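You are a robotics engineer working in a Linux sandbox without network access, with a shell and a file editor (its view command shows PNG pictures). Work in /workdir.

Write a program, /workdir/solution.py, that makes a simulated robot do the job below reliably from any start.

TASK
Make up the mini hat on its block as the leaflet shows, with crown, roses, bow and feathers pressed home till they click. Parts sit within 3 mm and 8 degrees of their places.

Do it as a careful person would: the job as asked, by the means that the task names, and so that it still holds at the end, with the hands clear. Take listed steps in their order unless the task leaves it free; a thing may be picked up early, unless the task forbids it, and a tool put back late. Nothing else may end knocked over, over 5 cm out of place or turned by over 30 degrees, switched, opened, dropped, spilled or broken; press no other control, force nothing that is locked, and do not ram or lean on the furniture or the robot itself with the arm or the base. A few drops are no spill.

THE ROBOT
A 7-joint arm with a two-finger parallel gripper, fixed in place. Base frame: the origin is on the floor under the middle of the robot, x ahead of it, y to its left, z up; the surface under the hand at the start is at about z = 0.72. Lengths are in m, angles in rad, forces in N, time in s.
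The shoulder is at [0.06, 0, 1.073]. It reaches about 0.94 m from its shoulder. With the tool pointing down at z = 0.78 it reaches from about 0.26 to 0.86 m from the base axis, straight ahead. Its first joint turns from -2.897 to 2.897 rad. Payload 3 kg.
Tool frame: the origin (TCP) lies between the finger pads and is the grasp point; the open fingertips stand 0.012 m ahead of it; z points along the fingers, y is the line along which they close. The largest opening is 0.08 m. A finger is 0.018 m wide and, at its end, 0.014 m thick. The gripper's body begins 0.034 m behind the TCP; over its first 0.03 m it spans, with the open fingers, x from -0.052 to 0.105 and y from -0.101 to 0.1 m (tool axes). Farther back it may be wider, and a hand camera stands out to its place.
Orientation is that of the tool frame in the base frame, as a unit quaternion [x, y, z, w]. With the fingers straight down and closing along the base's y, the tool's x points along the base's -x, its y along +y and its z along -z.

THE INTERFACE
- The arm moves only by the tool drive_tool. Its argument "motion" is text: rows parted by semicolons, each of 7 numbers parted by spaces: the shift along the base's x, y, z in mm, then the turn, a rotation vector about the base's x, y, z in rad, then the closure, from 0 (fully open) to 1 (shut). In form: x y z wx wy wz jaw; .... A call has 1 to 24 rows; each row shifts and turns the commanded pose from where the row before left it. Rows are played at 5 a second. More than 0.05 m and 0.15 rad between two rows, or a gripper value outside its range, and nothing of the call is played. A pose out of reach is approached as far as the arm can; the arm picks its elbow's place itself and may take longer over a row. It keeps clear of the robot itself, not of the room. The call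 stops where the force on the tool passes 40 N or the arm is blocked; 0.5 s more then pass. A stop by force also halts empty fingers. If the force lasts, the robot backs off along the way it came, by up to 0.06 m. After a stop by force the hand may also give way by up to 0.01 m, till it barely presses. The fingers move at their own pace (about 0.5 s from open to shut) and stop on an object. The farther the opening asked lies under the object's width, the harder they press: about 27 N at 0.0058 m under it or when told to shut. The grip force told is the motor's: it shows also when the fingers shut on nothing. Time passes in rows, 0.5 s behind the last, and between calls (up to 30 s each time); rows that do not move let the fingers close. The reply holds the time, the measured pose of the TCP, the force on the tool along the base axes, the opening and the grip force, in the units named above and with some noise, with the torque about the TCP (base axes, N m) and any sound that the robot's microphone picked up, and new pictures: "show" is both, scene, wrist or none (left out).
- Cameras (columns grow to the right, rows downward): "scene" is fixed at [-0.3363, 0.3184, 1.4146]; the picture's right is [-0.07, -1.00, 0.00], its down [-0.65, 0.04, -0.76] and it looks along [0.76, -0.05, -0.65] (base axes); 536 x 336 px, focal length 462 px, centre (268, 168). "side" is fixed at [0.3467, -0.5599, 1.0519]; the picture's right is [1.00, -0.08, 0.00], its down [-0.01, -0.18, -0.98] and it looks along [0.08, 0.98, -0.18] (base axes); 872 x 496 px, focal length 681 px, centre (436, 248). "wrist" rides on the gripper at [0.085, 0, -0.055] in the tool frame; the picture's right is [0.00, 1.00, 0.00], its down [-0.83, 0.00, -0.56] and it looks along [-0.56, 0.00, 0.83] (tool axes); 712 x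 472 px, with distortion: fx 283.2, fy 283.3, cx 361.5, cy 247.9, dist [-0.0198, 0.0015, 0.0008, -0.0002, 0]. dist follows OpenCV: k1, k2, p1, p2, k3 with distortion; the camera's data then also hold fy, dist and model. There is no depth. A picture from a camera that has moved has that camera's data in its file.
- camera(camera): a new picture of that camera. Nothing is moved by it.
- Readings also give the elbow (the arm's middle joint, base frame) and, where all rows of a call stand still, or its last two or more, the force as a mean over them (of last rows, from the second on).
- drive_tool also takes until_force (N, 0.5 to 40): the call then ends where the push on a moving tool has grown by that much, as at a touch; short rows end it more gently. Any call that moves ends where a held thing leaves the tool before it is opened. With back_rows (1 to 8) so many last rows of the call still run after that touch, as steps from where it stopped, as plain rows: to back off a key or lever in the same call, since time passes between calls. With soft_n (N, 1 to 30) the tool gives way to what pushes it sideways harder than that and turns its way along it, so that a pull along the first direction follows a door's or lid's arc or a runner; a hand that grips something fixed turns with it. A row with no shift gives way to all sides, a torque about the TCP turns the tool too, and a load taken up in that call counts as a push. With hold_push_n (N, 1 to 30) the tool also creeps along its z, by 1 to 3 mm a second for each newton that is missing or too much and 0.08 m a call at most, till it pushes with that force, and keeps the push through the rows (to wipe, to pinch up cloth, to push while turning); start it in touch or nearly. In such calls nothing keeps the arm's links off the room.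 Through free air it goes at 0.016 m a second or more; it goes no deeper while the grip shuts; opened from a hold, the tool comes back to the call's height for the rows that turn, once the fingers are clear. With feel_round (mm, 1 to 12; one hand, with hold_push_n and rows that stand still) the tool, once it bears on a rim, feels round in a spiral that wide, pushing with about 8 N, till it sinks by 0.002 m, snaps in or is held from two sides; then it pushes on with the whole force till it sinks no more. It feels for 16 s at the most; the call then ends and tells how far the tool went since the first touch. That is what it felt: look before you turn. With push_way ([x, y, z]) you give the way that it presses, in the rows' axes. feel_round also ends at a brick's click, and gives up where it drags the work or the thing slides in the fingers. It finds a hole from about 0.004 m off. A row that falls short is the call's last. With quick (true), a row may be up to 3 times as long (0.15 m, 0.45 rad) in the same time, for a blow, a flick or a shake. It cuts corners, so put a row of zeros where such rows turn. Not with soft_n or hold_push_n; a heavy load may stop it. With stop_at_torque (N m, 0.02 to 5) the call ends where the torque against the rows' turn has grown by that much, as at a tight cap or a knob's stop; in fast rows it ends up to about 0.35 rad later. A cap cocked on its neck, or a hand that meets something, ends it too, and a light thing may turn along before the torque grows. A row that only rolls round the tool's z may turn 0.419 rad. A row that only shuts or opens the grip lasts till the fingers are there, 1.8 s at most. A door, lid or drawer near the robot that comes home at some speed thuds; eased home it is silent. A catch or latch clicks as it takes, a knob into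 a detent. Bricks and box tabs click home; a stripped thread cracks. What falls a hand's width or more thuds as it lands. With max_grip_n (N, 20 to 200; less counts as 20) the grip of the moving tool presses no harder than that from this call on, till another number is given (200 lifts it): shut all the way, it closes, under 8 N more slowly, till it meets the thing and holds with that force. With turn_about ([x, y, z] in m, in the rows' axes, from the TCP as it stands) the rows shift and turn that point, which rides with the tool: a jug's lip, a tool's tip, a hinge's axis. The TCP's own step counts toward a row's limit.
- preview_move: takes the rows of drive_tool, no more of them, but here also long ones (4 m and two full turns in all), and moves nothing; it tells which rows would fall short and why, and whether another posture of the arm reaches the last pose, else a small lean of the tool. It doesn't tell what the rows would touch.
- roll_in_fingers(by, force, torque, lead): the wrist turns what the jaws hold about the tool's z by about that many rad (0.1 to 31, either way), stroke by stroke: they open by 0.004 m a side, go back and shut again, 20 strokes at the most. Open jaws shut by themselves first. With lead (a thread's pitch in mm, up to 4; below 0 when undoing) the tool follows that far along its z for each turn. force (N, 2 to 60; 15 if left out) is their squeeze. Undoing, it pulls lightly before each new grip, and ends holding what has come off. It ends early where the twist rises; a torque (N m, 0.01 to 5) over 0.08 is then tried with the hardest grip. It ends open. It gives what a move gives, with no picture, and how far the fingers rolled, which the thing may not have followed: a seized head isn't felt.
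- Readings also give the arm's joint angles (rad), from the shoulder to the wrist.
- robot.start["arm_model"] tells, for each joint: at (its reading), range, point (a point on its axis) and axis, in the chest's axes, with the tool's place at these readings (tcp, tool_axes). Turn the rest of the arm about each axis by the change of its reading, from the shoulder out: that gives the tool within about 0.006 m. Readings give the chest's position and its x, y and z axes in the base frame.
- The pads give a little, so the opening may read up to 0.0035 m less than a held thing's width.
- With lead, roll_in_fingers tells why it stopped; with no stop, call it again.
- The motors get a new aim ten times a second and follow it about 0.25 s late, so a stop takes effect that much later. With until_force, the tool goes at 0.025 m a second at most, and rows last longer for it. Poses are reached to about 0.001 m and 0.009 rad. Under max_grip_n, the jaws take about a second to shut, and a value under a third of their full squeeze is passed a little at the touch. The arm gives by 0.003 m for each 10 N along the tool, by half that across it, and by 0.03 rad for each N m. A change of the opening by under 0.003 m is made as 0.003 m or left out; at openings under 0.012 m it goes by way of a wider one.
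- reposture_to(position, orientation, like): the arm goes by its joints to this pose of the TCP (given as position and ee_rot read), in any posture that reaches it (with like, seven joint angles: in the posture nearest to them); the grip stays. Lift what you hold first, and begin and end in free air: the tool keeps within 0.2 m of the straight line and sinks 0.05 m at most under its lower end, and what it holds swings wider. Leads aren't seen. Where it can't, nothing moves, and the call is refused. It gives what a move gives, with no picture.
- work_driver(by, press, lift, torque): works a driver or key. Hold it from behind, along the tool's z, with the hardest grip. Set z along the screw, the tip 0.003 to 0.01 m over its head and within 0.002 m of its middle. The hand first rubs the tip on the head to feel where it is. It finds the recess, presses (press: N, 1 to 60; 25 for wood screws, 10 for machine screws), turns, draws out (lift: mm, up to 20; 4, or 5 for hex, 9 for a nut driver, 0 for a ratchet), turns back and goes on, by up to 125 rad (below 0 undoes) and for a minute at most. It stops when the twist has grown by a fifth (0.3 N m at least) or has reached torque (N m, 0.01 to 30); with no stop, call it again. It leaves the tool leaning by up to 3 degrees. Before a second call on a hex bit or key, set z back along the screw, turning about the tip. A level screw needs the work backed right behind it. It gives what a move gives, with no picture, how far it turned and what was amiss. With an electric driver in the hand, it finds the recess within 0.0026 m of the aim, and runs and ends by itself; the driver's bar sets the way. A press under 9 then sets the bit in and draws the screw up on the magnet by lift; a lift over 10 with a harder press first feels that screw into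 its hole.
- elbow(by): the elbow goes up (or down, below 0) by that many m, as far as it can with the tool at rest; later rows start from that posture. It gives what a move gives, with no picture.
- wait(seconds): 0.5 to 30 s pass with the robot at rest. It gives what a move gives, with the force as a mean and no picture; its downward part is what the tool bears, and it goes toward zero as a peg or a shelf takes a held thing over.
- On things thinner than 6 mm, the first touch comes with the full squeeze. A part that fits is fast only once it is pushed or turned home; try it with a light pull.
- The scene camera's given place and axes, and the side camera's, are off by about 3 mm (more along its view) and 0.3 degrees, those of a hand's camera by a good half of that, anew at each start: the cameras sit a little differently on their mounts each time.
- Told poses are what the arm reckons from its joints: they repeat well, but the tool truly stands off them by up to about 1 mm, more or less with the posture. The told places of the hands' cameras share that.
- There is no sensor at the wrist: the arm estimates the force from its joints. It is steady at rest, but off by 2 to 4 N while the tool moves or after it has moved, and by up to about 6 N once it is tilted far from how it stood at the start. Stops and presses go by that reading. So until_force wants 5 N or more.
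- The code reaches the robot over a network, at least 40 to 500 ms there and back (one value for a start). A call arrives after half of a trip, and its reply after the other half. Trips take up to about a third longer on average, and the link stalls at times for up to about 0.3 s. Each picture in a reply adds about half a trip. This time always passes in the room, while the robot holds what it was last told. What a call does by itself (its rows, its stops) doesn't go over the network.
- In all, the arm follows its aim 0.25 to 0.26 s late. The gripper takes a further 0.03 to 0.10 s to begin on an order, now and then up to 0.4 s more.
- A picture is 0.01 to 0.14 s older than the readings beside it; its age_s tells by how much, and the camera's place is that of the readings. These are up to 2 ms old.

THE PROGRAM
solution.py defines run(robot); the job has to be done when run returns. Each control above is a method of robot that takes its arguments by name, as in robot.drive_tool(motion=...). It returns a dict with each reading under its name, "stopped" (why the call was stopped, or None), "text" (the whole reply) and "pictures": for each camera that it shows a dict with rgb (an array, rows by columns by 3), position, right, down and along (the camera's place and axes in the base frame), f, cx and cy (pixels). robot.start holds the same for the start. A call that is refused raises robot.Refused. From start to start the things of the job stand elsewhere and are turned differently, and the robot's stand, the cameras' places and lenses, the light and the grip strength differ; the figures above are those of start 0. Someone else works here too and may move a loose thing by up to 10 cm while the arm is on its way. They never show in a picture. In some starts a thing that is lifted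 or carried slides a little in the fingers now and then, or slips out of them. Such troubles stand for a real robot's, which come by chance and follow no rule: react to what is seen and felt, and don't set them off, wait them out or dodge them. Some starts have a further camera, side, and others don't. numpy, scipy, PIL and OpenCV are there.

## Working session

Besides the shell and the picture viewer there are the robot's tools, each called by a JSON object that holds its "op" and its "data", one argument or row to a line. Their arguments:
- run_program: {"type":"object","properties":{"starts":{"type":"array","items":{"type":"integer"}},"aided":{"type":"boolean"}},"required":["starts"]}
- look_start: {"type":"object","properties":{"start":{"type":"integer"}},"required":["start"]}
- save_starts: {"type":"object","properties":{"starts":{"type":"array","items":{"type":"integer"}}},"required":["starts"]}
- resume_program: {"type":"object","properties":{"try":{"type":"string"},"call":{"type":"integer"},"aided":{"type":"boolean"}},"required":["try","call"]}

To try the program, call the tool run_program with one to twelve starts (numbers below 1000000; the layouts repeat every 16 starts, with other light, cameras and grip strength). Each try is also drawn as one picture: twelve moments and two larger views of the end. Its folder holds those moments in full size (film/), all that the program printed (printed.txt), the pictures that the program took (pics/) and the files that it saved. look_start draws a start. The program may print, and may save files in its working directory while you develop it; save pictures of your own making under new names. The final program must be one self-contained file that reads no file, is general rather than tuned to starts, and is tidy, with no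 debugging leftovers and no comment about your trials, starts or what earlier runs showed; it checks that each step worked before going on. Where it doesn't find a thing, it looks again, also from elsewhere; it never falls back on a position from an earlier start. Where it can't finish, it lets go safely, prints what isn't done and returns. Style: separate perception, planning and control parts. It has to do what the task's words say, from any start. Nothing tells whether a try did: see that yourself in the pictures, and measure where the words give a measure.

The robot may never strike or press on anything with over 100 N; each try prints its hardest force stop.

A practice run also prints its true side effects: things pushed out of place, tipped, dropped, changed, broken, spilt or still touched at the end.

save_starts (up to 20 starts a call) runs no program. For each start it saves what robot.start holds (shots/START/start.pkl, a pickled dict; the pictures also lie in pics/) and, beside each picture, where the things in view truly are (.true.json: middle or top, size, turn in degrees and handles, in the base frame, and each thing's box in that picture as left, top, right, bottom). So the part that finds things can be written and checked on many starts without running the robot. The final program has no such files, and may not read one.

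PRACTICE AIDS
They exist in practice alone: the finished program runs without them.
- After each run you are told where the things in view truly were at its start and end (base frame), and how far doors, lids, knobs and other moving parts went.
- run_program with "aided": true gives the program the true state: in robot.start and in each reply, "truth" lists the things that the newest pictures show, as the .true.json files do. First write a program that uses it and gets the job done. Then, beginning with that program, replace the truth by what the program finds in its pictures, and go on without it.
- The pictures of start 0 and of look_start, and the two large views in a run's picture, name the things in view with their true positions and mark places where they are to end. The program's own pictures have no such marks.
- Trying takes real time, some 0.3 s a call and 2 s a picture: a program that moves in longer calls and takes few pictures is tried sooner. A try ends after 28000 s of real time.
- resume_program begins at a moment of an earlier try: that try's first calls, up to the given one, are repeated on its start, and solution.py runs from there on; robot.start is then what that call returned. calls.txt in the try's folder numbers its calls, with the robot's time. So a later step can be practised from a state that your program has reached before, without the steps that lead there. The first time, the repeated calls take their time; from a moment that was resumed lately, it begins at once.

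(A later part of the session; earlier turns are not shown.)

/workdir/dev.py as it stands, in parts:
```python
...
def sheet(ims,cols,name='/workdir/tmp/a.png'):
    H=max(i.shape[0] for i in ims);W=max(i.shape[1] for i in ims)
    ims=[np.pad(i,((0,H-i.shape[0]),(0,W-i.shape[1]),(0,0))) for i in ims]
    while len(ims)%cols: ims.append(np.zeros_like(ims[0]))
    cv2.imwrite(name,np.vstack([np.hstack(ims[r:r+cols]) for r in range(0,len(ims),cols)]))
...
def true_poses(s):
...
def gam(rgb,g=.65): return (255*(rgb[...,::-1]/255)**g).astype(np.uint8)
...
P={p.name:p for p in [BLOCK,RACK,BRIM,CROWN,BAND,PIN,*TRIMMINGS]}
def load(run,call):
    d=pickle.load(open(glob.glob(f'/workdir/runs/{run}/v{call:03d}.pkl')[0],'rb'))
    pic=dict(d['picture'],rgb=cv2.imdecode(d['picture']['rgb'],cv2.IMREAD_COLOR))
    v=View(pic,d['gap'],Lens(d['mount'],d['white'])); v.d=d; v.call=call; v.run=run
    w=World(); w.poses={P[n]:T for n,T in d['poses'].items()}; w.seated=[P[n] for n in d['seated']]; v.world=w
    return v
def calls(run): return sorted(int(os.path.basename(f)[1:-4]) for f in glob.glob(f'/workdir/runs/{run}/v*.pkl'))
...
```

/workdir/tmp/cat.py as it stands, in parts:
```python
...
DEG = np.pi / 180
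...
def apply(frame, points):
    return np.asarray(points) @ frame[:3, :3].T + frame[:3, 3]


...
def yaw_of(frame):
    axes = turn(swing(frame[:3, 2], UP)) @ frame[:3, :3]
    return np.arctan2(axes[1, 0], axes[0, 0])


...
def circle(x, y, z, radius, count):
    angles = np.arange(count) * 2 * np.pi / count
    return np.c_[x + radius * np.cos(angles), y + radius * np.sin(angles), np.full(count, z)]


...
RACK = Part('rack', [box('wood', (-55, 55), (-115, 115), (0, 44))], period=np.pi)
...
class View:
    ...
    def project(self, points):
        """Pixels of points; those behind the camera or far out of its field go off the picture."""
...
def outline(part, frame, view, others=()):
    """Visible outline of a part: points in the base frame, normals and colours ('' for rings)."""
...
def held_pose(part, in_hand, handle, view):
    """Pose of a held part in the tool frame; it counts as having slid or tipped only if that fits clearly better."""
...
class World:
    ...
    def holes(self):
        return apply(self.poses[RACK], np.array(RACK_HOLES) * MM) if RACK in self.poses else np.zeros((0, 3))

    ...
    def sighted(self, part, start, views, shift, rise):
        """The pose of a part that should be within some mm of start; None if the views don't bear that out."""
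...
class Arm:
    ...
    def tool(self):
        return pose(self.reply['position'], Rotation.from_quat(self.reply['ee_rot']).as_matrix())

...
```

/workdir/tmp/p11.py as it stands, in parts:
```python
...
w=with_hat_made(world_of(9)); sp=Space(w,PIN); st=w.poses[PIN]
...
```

```bash
cd /workdir && python - <<'E'
from dev import *
ims=[]
for run,c in (('050_start129',344),('050_start141',443),('050_start136',None)):
    if c is None: c=[k for k in calls(run) if (lambda v:v.d['held']=='left feather' and v.d['handle']>1 and v.tool[2,3]>.8)(load(run,k))][0]
    v=load(run,c); part=P[v.d['held']]; T=v.tool@held_pose(part,v.d['in_hand'],part.handles[v.d['handle']],v); w=v.world
    t=[t for t in v.d['truth'] if 'trimm' in t['name']][0]; print(run,c,'rack belief',w.poses[RACK][:3,3]*1e3,yaw_of(w.poses[RACK])/DEG,'true',t['centre'],t['yaw'], 'true by bow',true_poses(int(run[9:]))['rack'][:3,3]*1e3)
    f=w.sighted(RACK,w.poses[RACK],[v],2,0); print('  sighted',None if f is None else (f[:3,3]*1e3,yaw_of(f)/DEG))
    im=gam(v.rgb).copy(); k=3; x0,y0=250,150; im=cv2.resize(im[y0:y0+170,x0:x0+160+60],None,fx=k*.75,fy=k*.75,interpolation=cv2.INTER_CUBIC); k*=.75
    for pts,col in ((w.holes(),(0,0,255)),(outline(part,T,v)[0],(0,255,0)),(apply(T,[(0,0,-.009)]),(255,0,0))):
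        for p in v.project(pts): cv2.circle(im,tuple(map(int,np.round((p-(x0,y0)+.5)*k-.5))),1,col,-1)
    ims.append(im)
sheet(ims,3)
E
```

```text
050_start129 344 rack belief [568.53 287.99 720.  ] -46.011521500012336 true [0.568, 0.287, 0.742] -46.0 true by bow [566.74 286.42 720.  ]
  sighted (array([566.69, 288.04, 720.  ]), np.float64(-45.89487685679314))
050_start141 443 rack belief [669.88 193.3  720.  ] -38.817585695582075 true [0.67, 0.192, 0.742] -39.0 true by bow [669.57 192.19 720.  ]
  sighted (array([669.61, 193.88, 720.  ]), np.float64(-38.5256079996974))
050_start136 372 rack belief [603.65 240.64 720.  ] -52.754401964408636 true [0.603, 0.239, 0.742] -53.0 true by bow [602.9  239.01 720.  ]
  sighted (array([603.3 , 239.91, 720.  ]), np.float64(-52.59168483081868))
```

View /workdir/tmp/a.png

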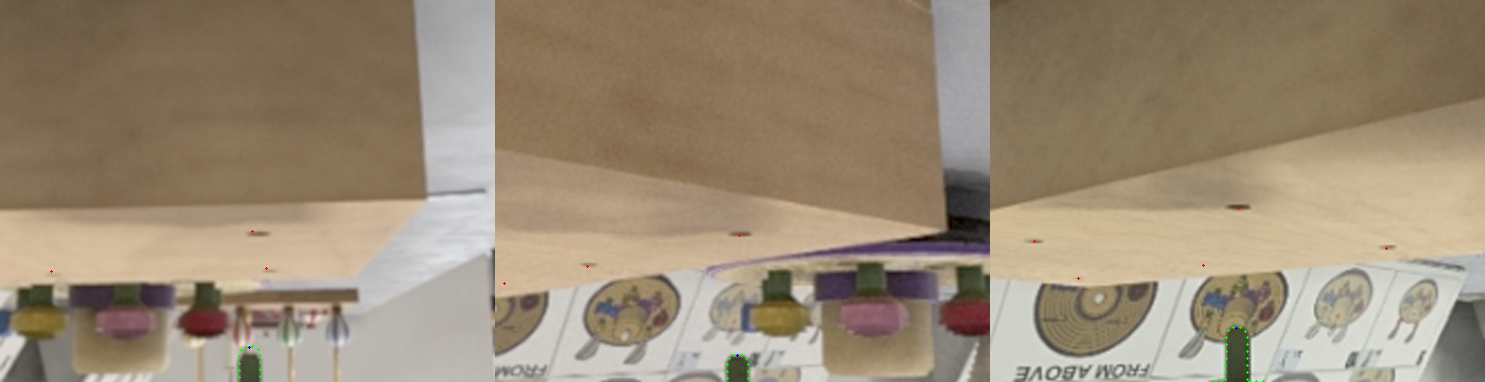

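```bash
cd /workdir && ls && wc -l src/*.py && cat mk.sh && cat src/70_job.py
```

```text
__pycache__
base.py
brief.py
dev.py
dump.py
ed.py
geo.py
lg.sh
mk.sh
mont.py
par.sh
pics
runs
sh.py
shots
solution.py
src
start0
tmp
   129 src/00_head.py
   187 src/10_models.py
   184 src/20_views.py
   118 src/30_fit.py
   369 src/40_search.py
   315 src/50_plan.py
   109 src/60_control.py
   346 src/70_job.py
     6 src/t_48.py
    20 src/t_body.py
    34 src/t_dev.py
    31 src/t_drop.py
     9 src/t_hand.py
    18 src/t_inject.py
    17 src/t_inject2.py
    10 src/t_jam.py
    22 src/t_near.py
    18 src/t_phys1.py
    22 src/t_phys2.py
    18 src/t_phys3.py
    13 src/t_phys4.py
    22 src/t_pin5.py
    14 src/t_post.py
    21 src/t_reach.py
    23 src/t_reach2.py
    14 src/t_shift.py
     8 src/t_stuck.py
    19 src/t_stuck2.py
    21 src/t_survey.py
    82 src/z_trace.py
  2219 total
#!/bin/bash
cd /workdir; cat src/[0-9]*.py > solution.py; [ "$1" = clean ] || cat src/z_trace.py >> solution.py; python -m py_compile solution.py


# ======================================================================================
# The job
# ======================================================================================

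ORDER = [BRIM, CROWN, BAND, *ROSES, BOW, *FEATHERS, PIN]


class Job:
    def __init__(self, robot):
        self.arm, self.world = Arm(robot), World()
        scene = robot.start['pictures']['scene']
        self.middle = scene['position'] + scene['along'] * (TABLE_Z - scene['position'][2]) / scene['along'][2]
        self.held = None        # the part in the fingers
        self.handle = None
        self.in_hand = None     # its pose in the tool frame
        self.origin = None      # where it was taken from
        self.banned = []        # tool poses that didn't work
        self.leeway = 0.0       # grows while there seems to be no room for the hand

    def work(self):
        self.survey()
        if pin_gets_shut_in(self.world):
            self.attempt(self.stage, PIN)
        for part in ORDER:
            self.attempt(self.mount, part)
        self.withdraw()

    def attempt(self, step, part):
        """Repeats a step, from wherever the part has got to, till it has worked."""
        self.leeway = 0.0
        for _ in range(7):
            try:
                self.free_hand()
                return step(part)
            except Trouble as trouble:
                print(f'{part.name}: {trouble}')
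        raise Hopeless(f'gave up on the {part.name}')

    def stand_down(self):
        """Leaves things safe when the job can't be finished."""
        with suppress(Trouble, self.arm.robot.Refused):
            if self.arm.holds:
                self.set_down(self.origin)
        with suppress(Trouble, self.arm.robot.Refused):
            if self.held:
                self.release()
            self.withdraw()

    # ---- Moving about ----

    def space(self, part=None):
        return Space(self.world, part or self.held, self.banned, self.leeway)

    def travel(self, goal, gap=None):
        """Goes up, across and down; on the way across the fingers go to the gap."""
        boxes = [hand_boxes(self.arm.gap), hand_boxes(gap or self.arm.gap)]
        if self.held:
            boxes += [bounds(apply(self.in_hand, piece.corners)) for piece in self.held.pieces]
        up, over = self.space().route(self.arm.tool, goal, np.vstack(boxes))
        if not near(self.arm.tool, up, 2 * MM, np.inf):
            self.arm.move(up, 0.03)
        if gap:
            self.arm.set_gap(gap)
        self.arm.move(over, 0.03 if self.held else 0.045)
        if not near(over, goal, MM, np.inf):
            self.arm.move(goal, 0.02)

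    def rise(self, height):
        self.arm.move(shifted(self.arm.tool, UP * height), 0.015)

    def withdraw(self):
        """Goes up clear of things, as far as the arm can."""
        with suppress(Trouble):
            self.rise(np.clip(SURVEY_Z - self.arm.tool[2, 3], 0, 0.1))

    def straighten(self):
        if abs(self.arm.elbow_drift()) > 0.3:
            self.withdraw()
            self.arm.straighten()

    # ---- Looking ----

    def survey(self):
        """Looks the table over from two arcs, and closely at the rack and at doubtful finds."""
        arm, world, views = self.arm, self.world, []
        arm.move(shifted(arm.tool, UP * max(0.0, SURVEY_Z - arm.tool[2, 3])))
        for tool in survey_stations(self.middle, arm.tool):
            self.straighten()
            if arm.reaches([tool]):
                arm.move(tool, 0.045)
                views.append(arm.view())
        world.map_table(views, self.middle)
        if RACK in world.poses:
            close_views = self.look_round(apply(world.poses[RACK], RACK.middle), 4)
            world.confirm(RACK, close_views)
            views += close_views
        world.add_small_parts(views, self.middle)
        for part in list(world.hunches):
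            if not self.look_for(part, [world.hunches.pop(part)], 2):
                world.poses.pop(part, None)
        for part in (CROWN, BAND, PIN):
            if part not in world.poses:
                self.look_for(part, blind_spots(world, views), 2)

    def look_round(self, target, count, part=None):
        views = []
        self.straighten()
        for tool in self.space(part).viewpoints(target):
            if len(views) < count and self.arm.reaches([tool]):
                with suppress(Trouble):
                    self.travel(tool)
                    views.append(self.arm.view())
        return views

    def look_for(self, part, places, count):
        """Looks at one place after the other, and straight at a doubtful find, till the part is found."""
        def found_at(place):
            views = self.look_round(place, count, part)
            return bool(views) and self.world.find_again(part, views, place)

        hunches = self.world.hunches
        for place in places:
            hunches.pop(part, None)
            if found_at(place) or part in hunches and found_at(hunches.pop(part)):
                return True
        return False

    def find(self, part):
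        """Looks for a part that isn't where it was thought to be, from more and more places."""
        poses = self.world.poses
        places = [apply(poses[thing], thing.middle) for thing in (part, RACK, BLOCK) if thing in poses]
        if self.look_for(part, [np.minimum(place, (1, 1, TABLE_Z + 0.05)) for place in places], 3):
            return
        self.survey()
        if part not in self.world.poses and not self.look_for(part, search_places(self.middle), 2):
            raise Hopeless(f'the {part.name} is nowhere to be seen')

    # ---- Handling ----

    def plan(self, part, goals, seating):
        """The best transfer that the arm can follow; None if there is none."""
        self.straighten()
        for _ in range(12):
            transfer = best_transfer(part, self.world.poses[part], goals, self.space(part), seating)
            if transfer is None:
                return None
            grasp, release = self.world.poses[part] @ transfer.grip, transfer.goal @ transfer.grip
            way = [shifted(tool, UP * rise) for tool in (grasp, release) for rise in (0.1, 0, 0.1)]
            if self.arm.reaches(way):
                return transfer
            self.banned.append(release if self.arm.reaches(way[:3]) else grasp)
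        return None

    def take(self, part, transfer):
        """Picks a part up; False if a close look shows that it lies elsewhere than was planned for."""
        arm, world, handle = self.arm, self.world, transfer.handle
        planned = world.poses[part]
        self.travel(shifted(planned @ transfer.grip, UP * HOVER), open_gap(handle))
        if not world.confirm(part, [arm.view()]):
            self.find(part)
            if not near(planned, world.poses[part], 3 * MM, 8 * DEG):
                return False
            self.travel(shifted(planned @ transfer.grip, UP * HOVER), open_gap(handle))
        grasp = world.poses[part] @ transfer.grip
        if not near(planned, world.poses[part], 8 * MM, 12 * DEG) or np.isinf(self.space(part).cost(grasp, open_gap(handle))):
            return False
        arm.move(shifted(grasp, UP * (HOVER - 0.01)))
        touched = arm.lower(shifted(grasp, UP * 4 * MM), 7, 4 * MM) or arm.lower(grasp, 7, MM)
        if touched and not near(arm.tool, grasp, 2.5 * MM, np.inf):
            self.banned.append(grasp)
            self.rise(HOVER)
            raise Trouble('the fingers met something on the way down')
        self.held, self.handle, self.origin = part, handle, world.poses[part]
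        self.in_hand = inverse(arm.tool) @ self.origin
        self.in_hand[1, 3] -= apply(self.in_hand, handle.middle)[1]
        if not arm.close(handle.width):
            raise Trouble('the fingers missed it')
        if part in TRIMMINGS and not arm.draw_up(0.01):
            self.banned.append(grasp)
            arm.lower(grasp, 7)
            raise Trouble('its stem is jammed')
        arm.move(shifted(grasp, UP * 0.03), 0.015)
        if self.check_hold(arm.view()) > 7 * MM:
            raise Trouble('it has slid in the fingers')
        return True

    def check_hold(self, view):
        """Sights the held part; gives how far it has slid."""
        before, self.in_hand = self.in_hand, held_pose(self.held, self.in_hand, self.handle, view)
        self.world.poses[self.held] = view.tool @ self.in_hand
        return np.linalg.norm(apply(self.in_hand - before, self.handle.middle))

    def release(self):
        arm, part, tool = self.arm, self.held, self.arm.tool
        self.world.poses[part], self.held = tool @ self.in_hand, None
        arm.open(max(open_gap(self.handle) if part is CROWN else release_gap(self.handle), arm.gap + 4 * MM))
        if part is CROWN and abs((inverse(tool) @ arm.tool)[1, 3]) > 2 * MM:
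            # The hand is drawn aside: a pad clings, and is stripped off downward.
            arm.lower(shifted(arm.tool, -UP * 0.011), 30)
        self.rise(HOVER)

    def set_down(self, goal):
        arm, part, hole = self.arm, self.held, self.world.hole_at(goal)
        if not near(arm.tool, goal @ inverse(self.in_hand), 3 * MM, 5 * DEG):
            self.travel(shifted(goal @ inverse(self.in_hand), UP * 0.025))
            if hole is not None and part in TRIMMINGS:
                self.check_hold(arm.view())
                at_mouth = shifted(goal, UP * (hole[2] + part.lead - goal[2, 3]))
                goal = shifted(goal, self.find_hole(at_mouth @ inverse(self.in_hand)))
            arm.lower(goal @ inverse(self.in_hand), 6, 3 * MM)
        self.release()

    def free_hand(self):
        """After a trouble: what the hand still holds goes back to where it came from, and is looked for afresh."""
        part = self.held
        if self.arm.holds:
            self.set_down(self.origin)
        elif part:
            self.release()
        if part:
            self.find(part)

    def stage(self, part):
        """Lays a part down where it can be taken up the right way for its seat."""
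        for _ in range(4):
            if part not in self.world.poses:
                self.find(part)
            transfer = (self.plan(part, hole_goals(part, self.world), False)
                        or self.plan(part, staging_goals(part, self.world, self.banned), False))
            if transfer is None:
                self.banned.clear()
                self.leeway += 2.5 * MM
                self.find(part)
                raise Trouble('the hand has no way to take it')
            if self.take(part, transfer):
                self.set_down(transfer.goal)
                if part in TRIMMINGS or not self.world.confirm(part, [self.arm.view()]):
                    self.find(part)
                return
        raise Trouble('it keeps turning up elsewhere')

    def mount(self, part):
        for _ in range(6):
            for thing in (seat_of(part)[0], part):
                if thing not in self.world.poses:
                    self.find(thing)
            transfer = self.plan(part, seat_goals(part, self.world), True)
            if transfer is None:
                self.stage(part)
            elif self.take(part, transfer):
                self.put_on(part)
                self.release()
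                return self.check_seat(part)
        raise Trouble('it keeps turning up elsewhere')

    def check_seat(self, part):
        world = self.world
        if world.confirm_seated(part, [self.arm.view()]):
            return
        if world.confirm_seated(part, self.look_round(apply(world.poses[part], part.middle), 3, part)):
            return
        if not self.arm.clicked:
            raise Trouble('it does not sit in its place')
        world.seated.append(part)

    def put_on(self, part):
        """Brings the held part home, with a fresh look after each miss."""
        for _ in range(1 if part is PIN else 3):    # a pin that has missed may have turned in the fingers
            seat = self.line_up(part)
            try:
                return self.insert(part, seat @ inverse(self.in_hand))
            except Missed as miss:
                print(f'{part.name}: {miss}')
                self.rise(max(0.0, (seat - self.arm.tool @ self.in_hand)[2, 3] + part.lead + 0.016))
        raise Trouble('it does not go home')

    def line_up(self, part):
        """Brings the held part over its seat and sights both; gives the pose that the part is to reach."""
        base = seat_of(part)[0]
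        for _ in range(4):
            goal, _ = best_goal(self.space(), self.handle, inverse(self.in_hand), seat_goals(part, self.world))
            if goal is None:
                raise Trouble('it cannot reach its seat as it is held')
            seat, tool = inverse(self.world.poses[base]) @ goal, goal @ inverse(self.in_hand)
            peek = -38 * MM * unit(tool[:3, 0] * (1, 1, 0)) * (part is BRIM)
            self.travel(shifted(tool, UP * (part.lead + 0.016) + peek))
            view = self.arm.view()
            self.check_hold(view)
            if not self.world.confirm(base, [view]):
                self.set_down(self.origin)
                self.find(base)
                raise Trouble('the hat has been moved')
            goal = self.world.poses[base] @ seat
            if near(goal @ inverse(self.in_hand), tool, 4 * MM, 5 * DEG):
                return goal
        raise Trouble('it keeps sliding in the fingers')

    def insert(self, part, home):
        """Lowers the held part into or onto its seat, and presses it till it clicks if it is to."""
        def short_by(height):
            return not arm.clicked and arm.tool[2, 3] > home[2, 3] + height

        arm = self.arm
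        arm.clicked = False
        if part is PIN or part in TRIMMINGS:
            home = shifted(home, self.find_hole(shifted(home, UP * (part.lead - part.drop))))
        else:
            arm.move(shifted(home, UP * (part.lead + 6 * MM)))
        for force in (7,) if part is PIN else (7, 9, 12):
            if short_by(0 if force == 7 else 2.5 * MM):
                arm.lower(shifted(home, -UP * MM), force, 3 * MM)
        if short_by(2.5 * MM) and part is not PIN:
            arm.work_in()
        for force in (8, 15, 22, 30):
            if part.clicks and not arm.clicked:
                arm.lower(shifted(arm.tool, -UP * (4 + 0.4 * force) * MM), force)
        if part.clicks and not arm.clicked:
            raise Missed('it did not click')
        if short_by(part.lead / 2):
            raise Missed('it sticks half way')

    def find_hole(self, mouth):
        """Probes about a tool pose that should have the tip at a hole's mouth; gives the shift at which it has."""
        arm, misses = self.arm, []
        for _ in range(12):
            tool = shifted(mouth, next_probe(mouth, misses))
            arm.lower(shifted(tool, UP * ((arm.tool - tool)[2, 3] - (4 if misses else 10) * MM)), 5, 4 * MM)
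            arm.lower(shifted(tool, -UP * 6.5 * MM), 5, 1.5 * MM)
            shift = (arm.tool - mouth)[:3, 3]
            if arm.clicked or shift[2] < -4 * MM:
                return shift * (1, 1, 0)
            misses.append(shift)
            self.rise(8 * MM)
        raise Missed('its tip did not find the hole')


def run(robot):
    job = Job(robot)
    try:
        job.work()
        print('The hat is made up.')
    except (Trouble, Hopeless, robot.Refused) as trouble:
        job.stand_down()
        print(f'Stopped: {trouble}. Not done:', ', '.join(part.name for part in ORDER if part not in job.world.seated))
```

```bash
cd /workdir && cat src/50_plan.py
```

```text
# ======================================================================================
# Planning
# ======================================================================================

HOVER = 0.05    # height over a grasp at which the hand stops to look
REACH = 0.718   # from the shoulder to the wrist
SURVEY_Z = 1.06


def survey_stations(middle, start):
    """Tool poses on two arcs about the shoulder: out looking down, and back looking outward."""
    angles = bearing(middle) + np.linspace(-39, 39, 7) * DEG
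    if bearing(start[:3, 3]) > bearing(middle):
        angles = angles[::-1]
    return [pose(SHOULDER * (1, 1, 0) + heading(angle) * radius + UP * SURVEY_Z,
                 tool_axes(angle, heading(angle - np.pi / 2) * lean * DEG))
            for radius, lean, arc in ((0.45, 0, angles), (0.52, 28, angles[::-1])) for angle in arc]


def search_places(middle):
    """Places all over the work area, the nearest to its middle first."""
    places = [SHOULDER * (1, 1, 0) + heading(bearing(middle) + angle * DEG) * radius + UP * TABLE_Z
              for radius, step in ((0.36, 30), (0.56, 22), (0.76, 15)) for angle in np.arange(-45, 46, step)]
    return sorted(places, key=lambda place: np.linalg.norm(place - middle))


def blind_spots(world, views):
    """Places on the table beside the known things, those first that the views have shown worst."""
    things, ticks = world.others(None), np.arange(-1, 1, 0.01)
    grid = np.stack(np.meshgrid(ticks, ticks, TABLE_Z + 7 * MM), -1)[:, :, 0]
    shown = sum(sample(view.uncovered(things), view.project(grid))
                / np.linalg.norm(grid - view.camera[:3, 3], axis=-1) ** 2 for view in views)
    beside, clear = (cKDTree(points[:, :2]).query(grid[..., :2], distance_upper_bound=0.1)[0]
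                     for points in (world.skins(), np.vstack([world.skins(), world.clutter])))
    chosen = (clear > 0.014) & (beside < 0.06) & (np.linalg.norm(grid[..., :2], axis=-1) > 0.25)
    return spaced(grid[chosen][np.argsort(shown[chosen])], 0.1, 5)


def spaced(places, distance, count):
    """The first few places that lie well apart."""
    kept = []
    for place in places:
        if len(kept) < count and all(np.linalg.norm(place - other) > distance for other in kept):
            kept.append(place)
    return kept


def next_probe(tool, misses):
    """The level shift of the tool that is likeliest to bring a tip over its hole, after those that missed."""
    ahead = unit(tool[:3, 0] * (1, 1, 0))
    along, across = np.meshgrid(*[np.arange(-24, 25) * 0.25] * 2)
    shifts = (along[..., None] * ahead + across[..., None] * np.cross(UP, ahead)) * MM
    chance = (1 + (along / 2.2) ** 2 + (across / 1.5) ** 2) ** -3     # the camera judges worst along its view
    for miss in misses:
        chance *= 1 - 0.9 * np.exp(-(np.linalg.norm((shifts - miss)[..., :2], axis=-1) / (1.3 * MM)) ** 4)
    return shifts.reshape(-1, 3)[np.argmax(cv2.GaussianBlur(chance, (0, 0), 3))]


def seat_goals(part, world):
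    """The poses in which a part may be let go at its seat, each with a cost."""
    seat = shifted(world.seat(part), UP * part.drop)
    if part is BRIM:
        # The brim is turned so that the hand can later lean in from the roses' side with the pin.
        yaws = bearing(seat[:3, 3]) + np.arange(-75, 106, 15) * DEG
        costs = strain(np.array([pose(seat[:3, 3] + UP * 0.1, tool_axes(yaw) @ turn((0, -45 * DEG, 0))) for yaw in yaws]))
        costs = np.minimum(costs - costs.min(), 5)
        return [(upright(seat[:3, 3], yaw - np.pi / 2), cost) for yaw, cost in zip(yaws, costs)]
    spins = np.arange(0, 2 * np.pi - 1e-6, part.period or 15 * DEG)
    return [(seat @ upright((0, 0, 0), spin), 0.7 * (part in ROSES and spin > 0)) for spin in spins]


def strain(tools):
    """How awkward each tool pose is for the arm; inf where it is beyond reach."""
    along = tools[..., :3, 2]
    wrist = tools[..., :3, 3] - 0.207 * along - SHOULDER
    wrist = wrist - 0.088 * unit(wrist - np.sum(wrist * along, -1, keepdims=True) * along)
    stretch, outward = np.linalg.norm(wrist, axis=-1), np.arctan2(wrist[..., 1], wrist[..., 0])
    slope = (np.arccos(np.clip((stretch ** 2 + 0.0476) / (0.786 * stretch), -1, 1))
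             - np.arcsin(wrist[..., 2] / stretch) + 12 * DEG)
    bend = np.arctan2(-along[..., 2], along[..., 0] * np.cos(outward) + along[..., 1] * np.sin(outward)) - slope
    yaw = np.arctan2(-tools[..., 1, 0] - tools[..., 0, 1], tools[..., 1, 1] - tools[..., 0, 0])
    roll = np.abs(wrap(yaw - outward - 0.75))
    tilt = np.arccos(np.clip(-along[..., 2], -1, 1))
    cost = (2 * np.exp((np.minimum(stretch, REACH) - REACH) / 0.015) + 2 * np.exp((0.25 - stretch) / 0.03)
            + 0.5 * (roll / 2.6) ** 6 + (np.minimum(bend + 5 * DEG, 0) / (25 * DEG)) ** 2 + tilt / (30 * DEG))
    return np.where((stretch < REACH) & (stretch > 0.25) & (roll < 2.7) & (tilt < 55 * DEG), cost, np.inf)


def hand_boxes(gap):
    return np.vstack([finger_boxes(gap), BODY_BOXES])


def bounds(points):
    return np.array([[points.min(0), points.max(0)]])


def box_distances(boxes, points):
    """Distance of each point from each box."""
    outside = np.maximum(np.maximum(boxes[:, None, 0] - points, points - boxes[:, None, 1]), 0)
    return np.sqrt(np.einsum('ijk,ijk->ij', outside, outside))


def heights_over_table(boxes, tools):
    """Height of each box's lowest corner, for each tool pose."""
    upward = tools[..., None, 2, :3]
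    return tools[..., None, 2, 3] + np.minimum(boxes[:, 0] * upward, boxes[:, 1] * upward).sum(-1) - TABLE_Z


def tightness(clearances):
    """Cost of the clearances of the hand's boxes; the body wants more room than the fingers."""
    room = np.array([1.5] * 4 + [5] * len(BODY_BOXES)) * MM
    cost = np.sum(0.8 * np.exp(-np.maximum(clearances, 0) / room), -1)
    return np.where(np.all(clearances > 0.3 * room, -1), cost, np.inf)


class Space:
    """The room that the hand has while it handles one part."""

    def __init__(self, world, part=None, banned=(), leeway=0.0):
        self.world, self.banned, self.costs = world, banned, {}
        self.leeway = leeway    # by how much things may be lower than they are taken to be; a touch will tell
        tall = thinned(world.clutter[world.clutter[:, 2] > TABLE_Z + 0.23], 0.02)
        walls = [tall + UP * rise for rise in np.arange(0.04, 0.4, 0.04)]
        known = world.skins(part)
        self.points = np.vstack([known, world.clutter, *walls])
        self.margins = np.where(np.arange(len(self.points)) < len(known), 0, 3 * MM)

    def clearances(self, tool, boxes):
        """Distance from each box to the nearest obstacle other than the table, up to 3 cm."""
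        lowest = heights_over_table(boxes, tool).min() + TABLE_Z
        local = apply(inverse(tool), self.points)
        near = ((self.points[:, 2] > lowest - 0.03) & np.all(local > boxes[:, 0].min(0) - 0.03, 1)
                & np.all(local < boxes[:, 1].max(0) + 0.03, 1))
        return (box_distances(boxes, local[near]) - self.margins[near]).min(1, initial=0.03)

    def cost(self, tool, gap):
        """Cost of coming straight down to a pose."""
        if any(near(tool, banned, 0.02, 12 * DEG) for banned in self.banned):
            return np.inf
        key = ((tool.round(4) + 0.0).tobytes(), gap)
        if key not in self.costs:
            boxes = hand_boxes(gap)
            clearances = self.clearances(shifted(tool, UP * self.leeway), boxes)
            for rise in np.arange(self.leeway + 0.01, HOVER + MM, 0.01):
                if np.isfinite(tightness(clearances)) and clearances.min() < 0.025:
                    clearances = np.minimum(clearances, self.clearances(shifted(tool, UP * rise), boxes))
            self.costs[key] = float(tightness(clearances))
        return self.costs[key]

    def route(self, start, end, boxes):
        """Corners of the lowest clear way from start to end: up, across and down."""
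        def clearance(corners):
            tools = np.array([corners[0], *glide(*corners, 0.025, 0.2)])
            if np.isinf(strain(tools[[0, -1]])).any() and corners[0][2, 3] > lowest:
                return -1.0
            return min(min(self.clearances(tool, boxes).min(), heights_over_table(boxes, tool).min()) for tool in tools)

        lowest, tried = max(start[2, 3], end[2, 3]), []
        for height in lowest + np.arange(0, 0.25, 0.02):
            corners = [shifted(tool, UP * (height - tool[2, 3])) for tool in (start, end)]
            tried.append((clearance(corners), corners))
            if tried[-1][0] > 0.02:
                break
        room, corners = max(tried, key=lambda entry: entry[0])
        if room < 2 * MM:
            raise Trouble('no clear way for the hand')
        return corners

    def hides(self, target, tool):
        """Whether something stands between a point and the camera."""
        way, offsets = (tool @ CAMERA_MOUNT)[:3, 3] - target, self.points - target
        shares = np.clip(offsets @ way / (way @ way), 0, 1)
        return np.linalg.norm(offsets - np.outer(shares, way), axis=1).min() < 8 * MM

    def viewpoints(self, target):
        """Tool poses that aim the camera at a point, one for each side that it can come from; clear views first."""
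        outward, tools = bearing(target), []
        farthest = max(np.linalg.norm((target - SHOULDER)[:2]), 0.6)
        for side in (0, 70, -70, 180, 35, -35, 125):
            for lean, ahead, distance in ((0, 0.07, 0.17), (0, 0, 0.19), (25, 0.03, 0.2), (25, 0.03, 0.28), (35, 0, 0.36)):
                axes = tool_axes(outward + side * DEG, heading(outward - np.pi / 2) * lean * DEG)
                tool = pose(target + axes @ (ahead, 0, -distance), axes)
                if (np.isfinite(strain(tool)) and np.linalg.norm((tool[:3, 3] - SHOULDER)[:2]) <= farthest + MM
                        and tool[2, 3] > TABLE_Z + 0.16 and self.clearances(tool, hand_boxes(0.08)).min() > 0.02):
                    tools.append(tool)
                    break
        return sorted(tools, key=lambda tool: self.hides(target, tool))

    def free_spots(self, radius):
        """Places on the table with room round them, the best first."""
        table = np.array(self.world.on_table)[:, :2]
        grid = np.stack(np.meshgrid(*(np.arange(low, high, 0.01) for low, high in zip(table.min(0), table.max(0)))), -1)
        sides = ConvexHull(table).equations
        grid = grid[np.all(grid @ sides[:, :2].T + sides[:, 2] < 0, -1)]
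        room = cKDTree(self.points[:, :2]).query(grid)[0]
        worth = np.minimum(room, 0.12) - 0.15 * np.abs(np.linalg.norm(grid - SHOULDER[:2], axis=1) - 0.54)
        return spaced(grid[room > radius][np.argsort(-worth[room > radius])], 0.06, 3)


@dataclass
class Transfer:
    """A way to take a part up and to bring it to a goal."""
    handle: Handle
    grip: np.ndarray    # the tool in the part's frame
    goal: np.ndarray
    cost: float


def open_gap(handle):
    """With a skew grip the fingers start wide, and turn the part's shaft aside as they shut."""
    return min(max(handle.width + 14 * MM, 26 * MM * np.tan(abs(handle.skew) * DEG)), 0.08)


def release_gap(handle):
    return max(handle.width + 6 * MM, 14 * MM)


def grips_of(handle):
    """Tool poses in the part's frame that close on a handle, and their costs."""
    if handle.skew:
        square, rolls, pitches = FINGERS_DOWN @ turn((0, -82 * DEG, 0)), (handle.skew, handle.skew + 180), range(2, 47, 2)
    else:
        square, rolls = FINGERS_DOWN, (0,)
        pitches = (6, 12, 18, 25, 31, 37, 45, 57, 64, 70, 76, 82, 90, 100, 110, 135, 155, 168, 180)
    spin, roll, pitch, aside, deep = (values.ravel() for values in np.meshgrid(
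        handle.spins, rolls, [0, *pitches, *-np.array(pitches)], (0, -4.5, 4.5), (0, 2, 4, 6, 8)))
    grips = np.tile(np.eye(4), (len(spin), 1, 1))
    grips[:, :3, :3] = (turn(np.outer(spin, UP * DEG)) @ square @ turn(np.outer(roll, UP * DEG))
                        @ turn(np.outer(-pitch, (0, DEG, 0))))
    grips[:, :3, 3] = handle.middle - np.einsum('ijk,ik->ij', grips[:, :3, :3], np.c_[aside, 0 * aside, deep] * MM)
    return grips, handle.cost + 0.05 * deep + 0.08 * np.abs(aside) + 4 * (np.abs(pitch) < handle.slant)


def open_cost(tools, gap):
    """Cost of tool poses over the bare table."""
    return strain(tools) + tightness(heights_over_table(hand_boxes(gap), tools) + 0.7 * MM)


def best_goal(space, handle, grip, goals):
    """The cheapest of the goals for a part held with that grip, with its cost."""
    gap, best = release_gap(handle), (None, np.inf)
    tools = np.array([goal @ grip for goal, _ in goals])
    costs = np.array([cost for _, cost in goals]) + open_cost(tools, gap)
    for index in np.argsort(costs):
        if costs[index] < best[1]:
            best = min(best, (goals[index][0], costs[index] + space.cost(tools[index], gap)), key=lambda entry: entry[1])
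    return best


def best_transfer(part, start, goals, space, seating):
    """The cheapest way to bring a part from start to one of the goals; None if there is none."""
    best = Transfer(None, None, None, np.inf)
    for handle in [handle for handle in part.handles if goals and (handle.seats or not seating)]:
        grips, costs = grips_of(handle)
        costs = costs + open_cost(start @ grips, open_gap(handle))
        # To seat a part, the camera has to see the end that goes in first.
        usable = np.isfinite(costs) & ((grips[:, 2, 0] < 0.5) | (not seating))
        grips, costs = grips[usable], costs[usable]
        least = costs + np.min([cost + open_cost(goal @ grips, release_gap(handle)) for goal, cost in goals], axis=0)
        for index in np.argsort(least):
            grip, bound = grips[index], least[index] + 0.1
            if bound >= best.cost:
                break
            extra = tightness(box_distances(hand_boxes(open_gap(handle)), apply(inverse(grip), part.skin)).min(1))
            if bound + extra < best.cost:
                extra += space.cost(start @ grip, open_gap(handle))
            if bound + extra < best.cost:
                goal, cost = best_goal(space, handle, grip, goals)
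                best = min(best, Transfer(handle, grip, goal, costs[index] + extra + cost), key=lambda way: way.cost)
    return best if np.isfinite(best.cost) else None


def with_hat_made(world):
    """The world as it will be when only the pin is left."""
    later = copy.copy(world)
    later.poses = dict(world.poses)
    for part in (BRIM, CROWN, BAND, *TRIMMINGS):
        if part not in world.seated:
            goals = seat_goals(part, later)
            transfer = part is BRIM and part in world.poses and best_transfer(part, world.poses[part], goals, Space(later, part), True)
            later.poses[part] = transfer.goal if transfer else min(goals, key=lambda goal: goal[1])[0]
    return later


def pin_gets_shut_in(world):
    """Whether the pin is much easier to take now than it will be beside the finished hat."""
    if PIN not in world.poses or BLOCK not in world.poses:
        return False
    start = world.poses[PIN]
    now, later = (best_transfer(PIN, start, [(start, 0)], Space(state, PIN), False) for state in (world, with_hat_made(world)))
    return bool(now) and (not later or later.cost > now.cost + 1)


def hole_goals(part, world):
    """Poses in which a trimming may be let go so that it slides into a free hole of the rack."""
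    holes = [hole for hole in world.free_holes(part) if not near(world.poses[part], pose(hole), 6 * MM, np.inf)]
    return [(upright(hole + UP * 4 * MM, yaw), 0.0) for hole in holes for yaw in np.arange(0, 360, 20) * DEG]


def staging_goals(part, world, banned):
    """Poses on the table from which a part can be brought on, a trimming to the rack and others to their seats."""
    later = with_hat_made(world) if part is PIN else world
    space, holes, goals = Space(later, part, banned), hole_goals(part, world), []
    for spot in Space(world, part).free_spots(part.radius + 0.02):
        for rest in part.rests:
            yaws = yaws_of(part, rest, 30 * DEG)
            for yaw in yaws:
                start = resting(part, rest, yaw, spot)
                onward = best_transfer(part, start, holes or seat_goals(part, later), space, not holes)
                spins = np.arange(0, 360, 15 if len(yaws) == 1 else 360) * DEG
                cost = onward.cost if onward else 20 + 6 * tilt_of(start)     # at worst it gets into the open, less upturned
                goals += [(start @ upright((0, 0, 0), spin), cost) for spin in spins]
    return goals
```

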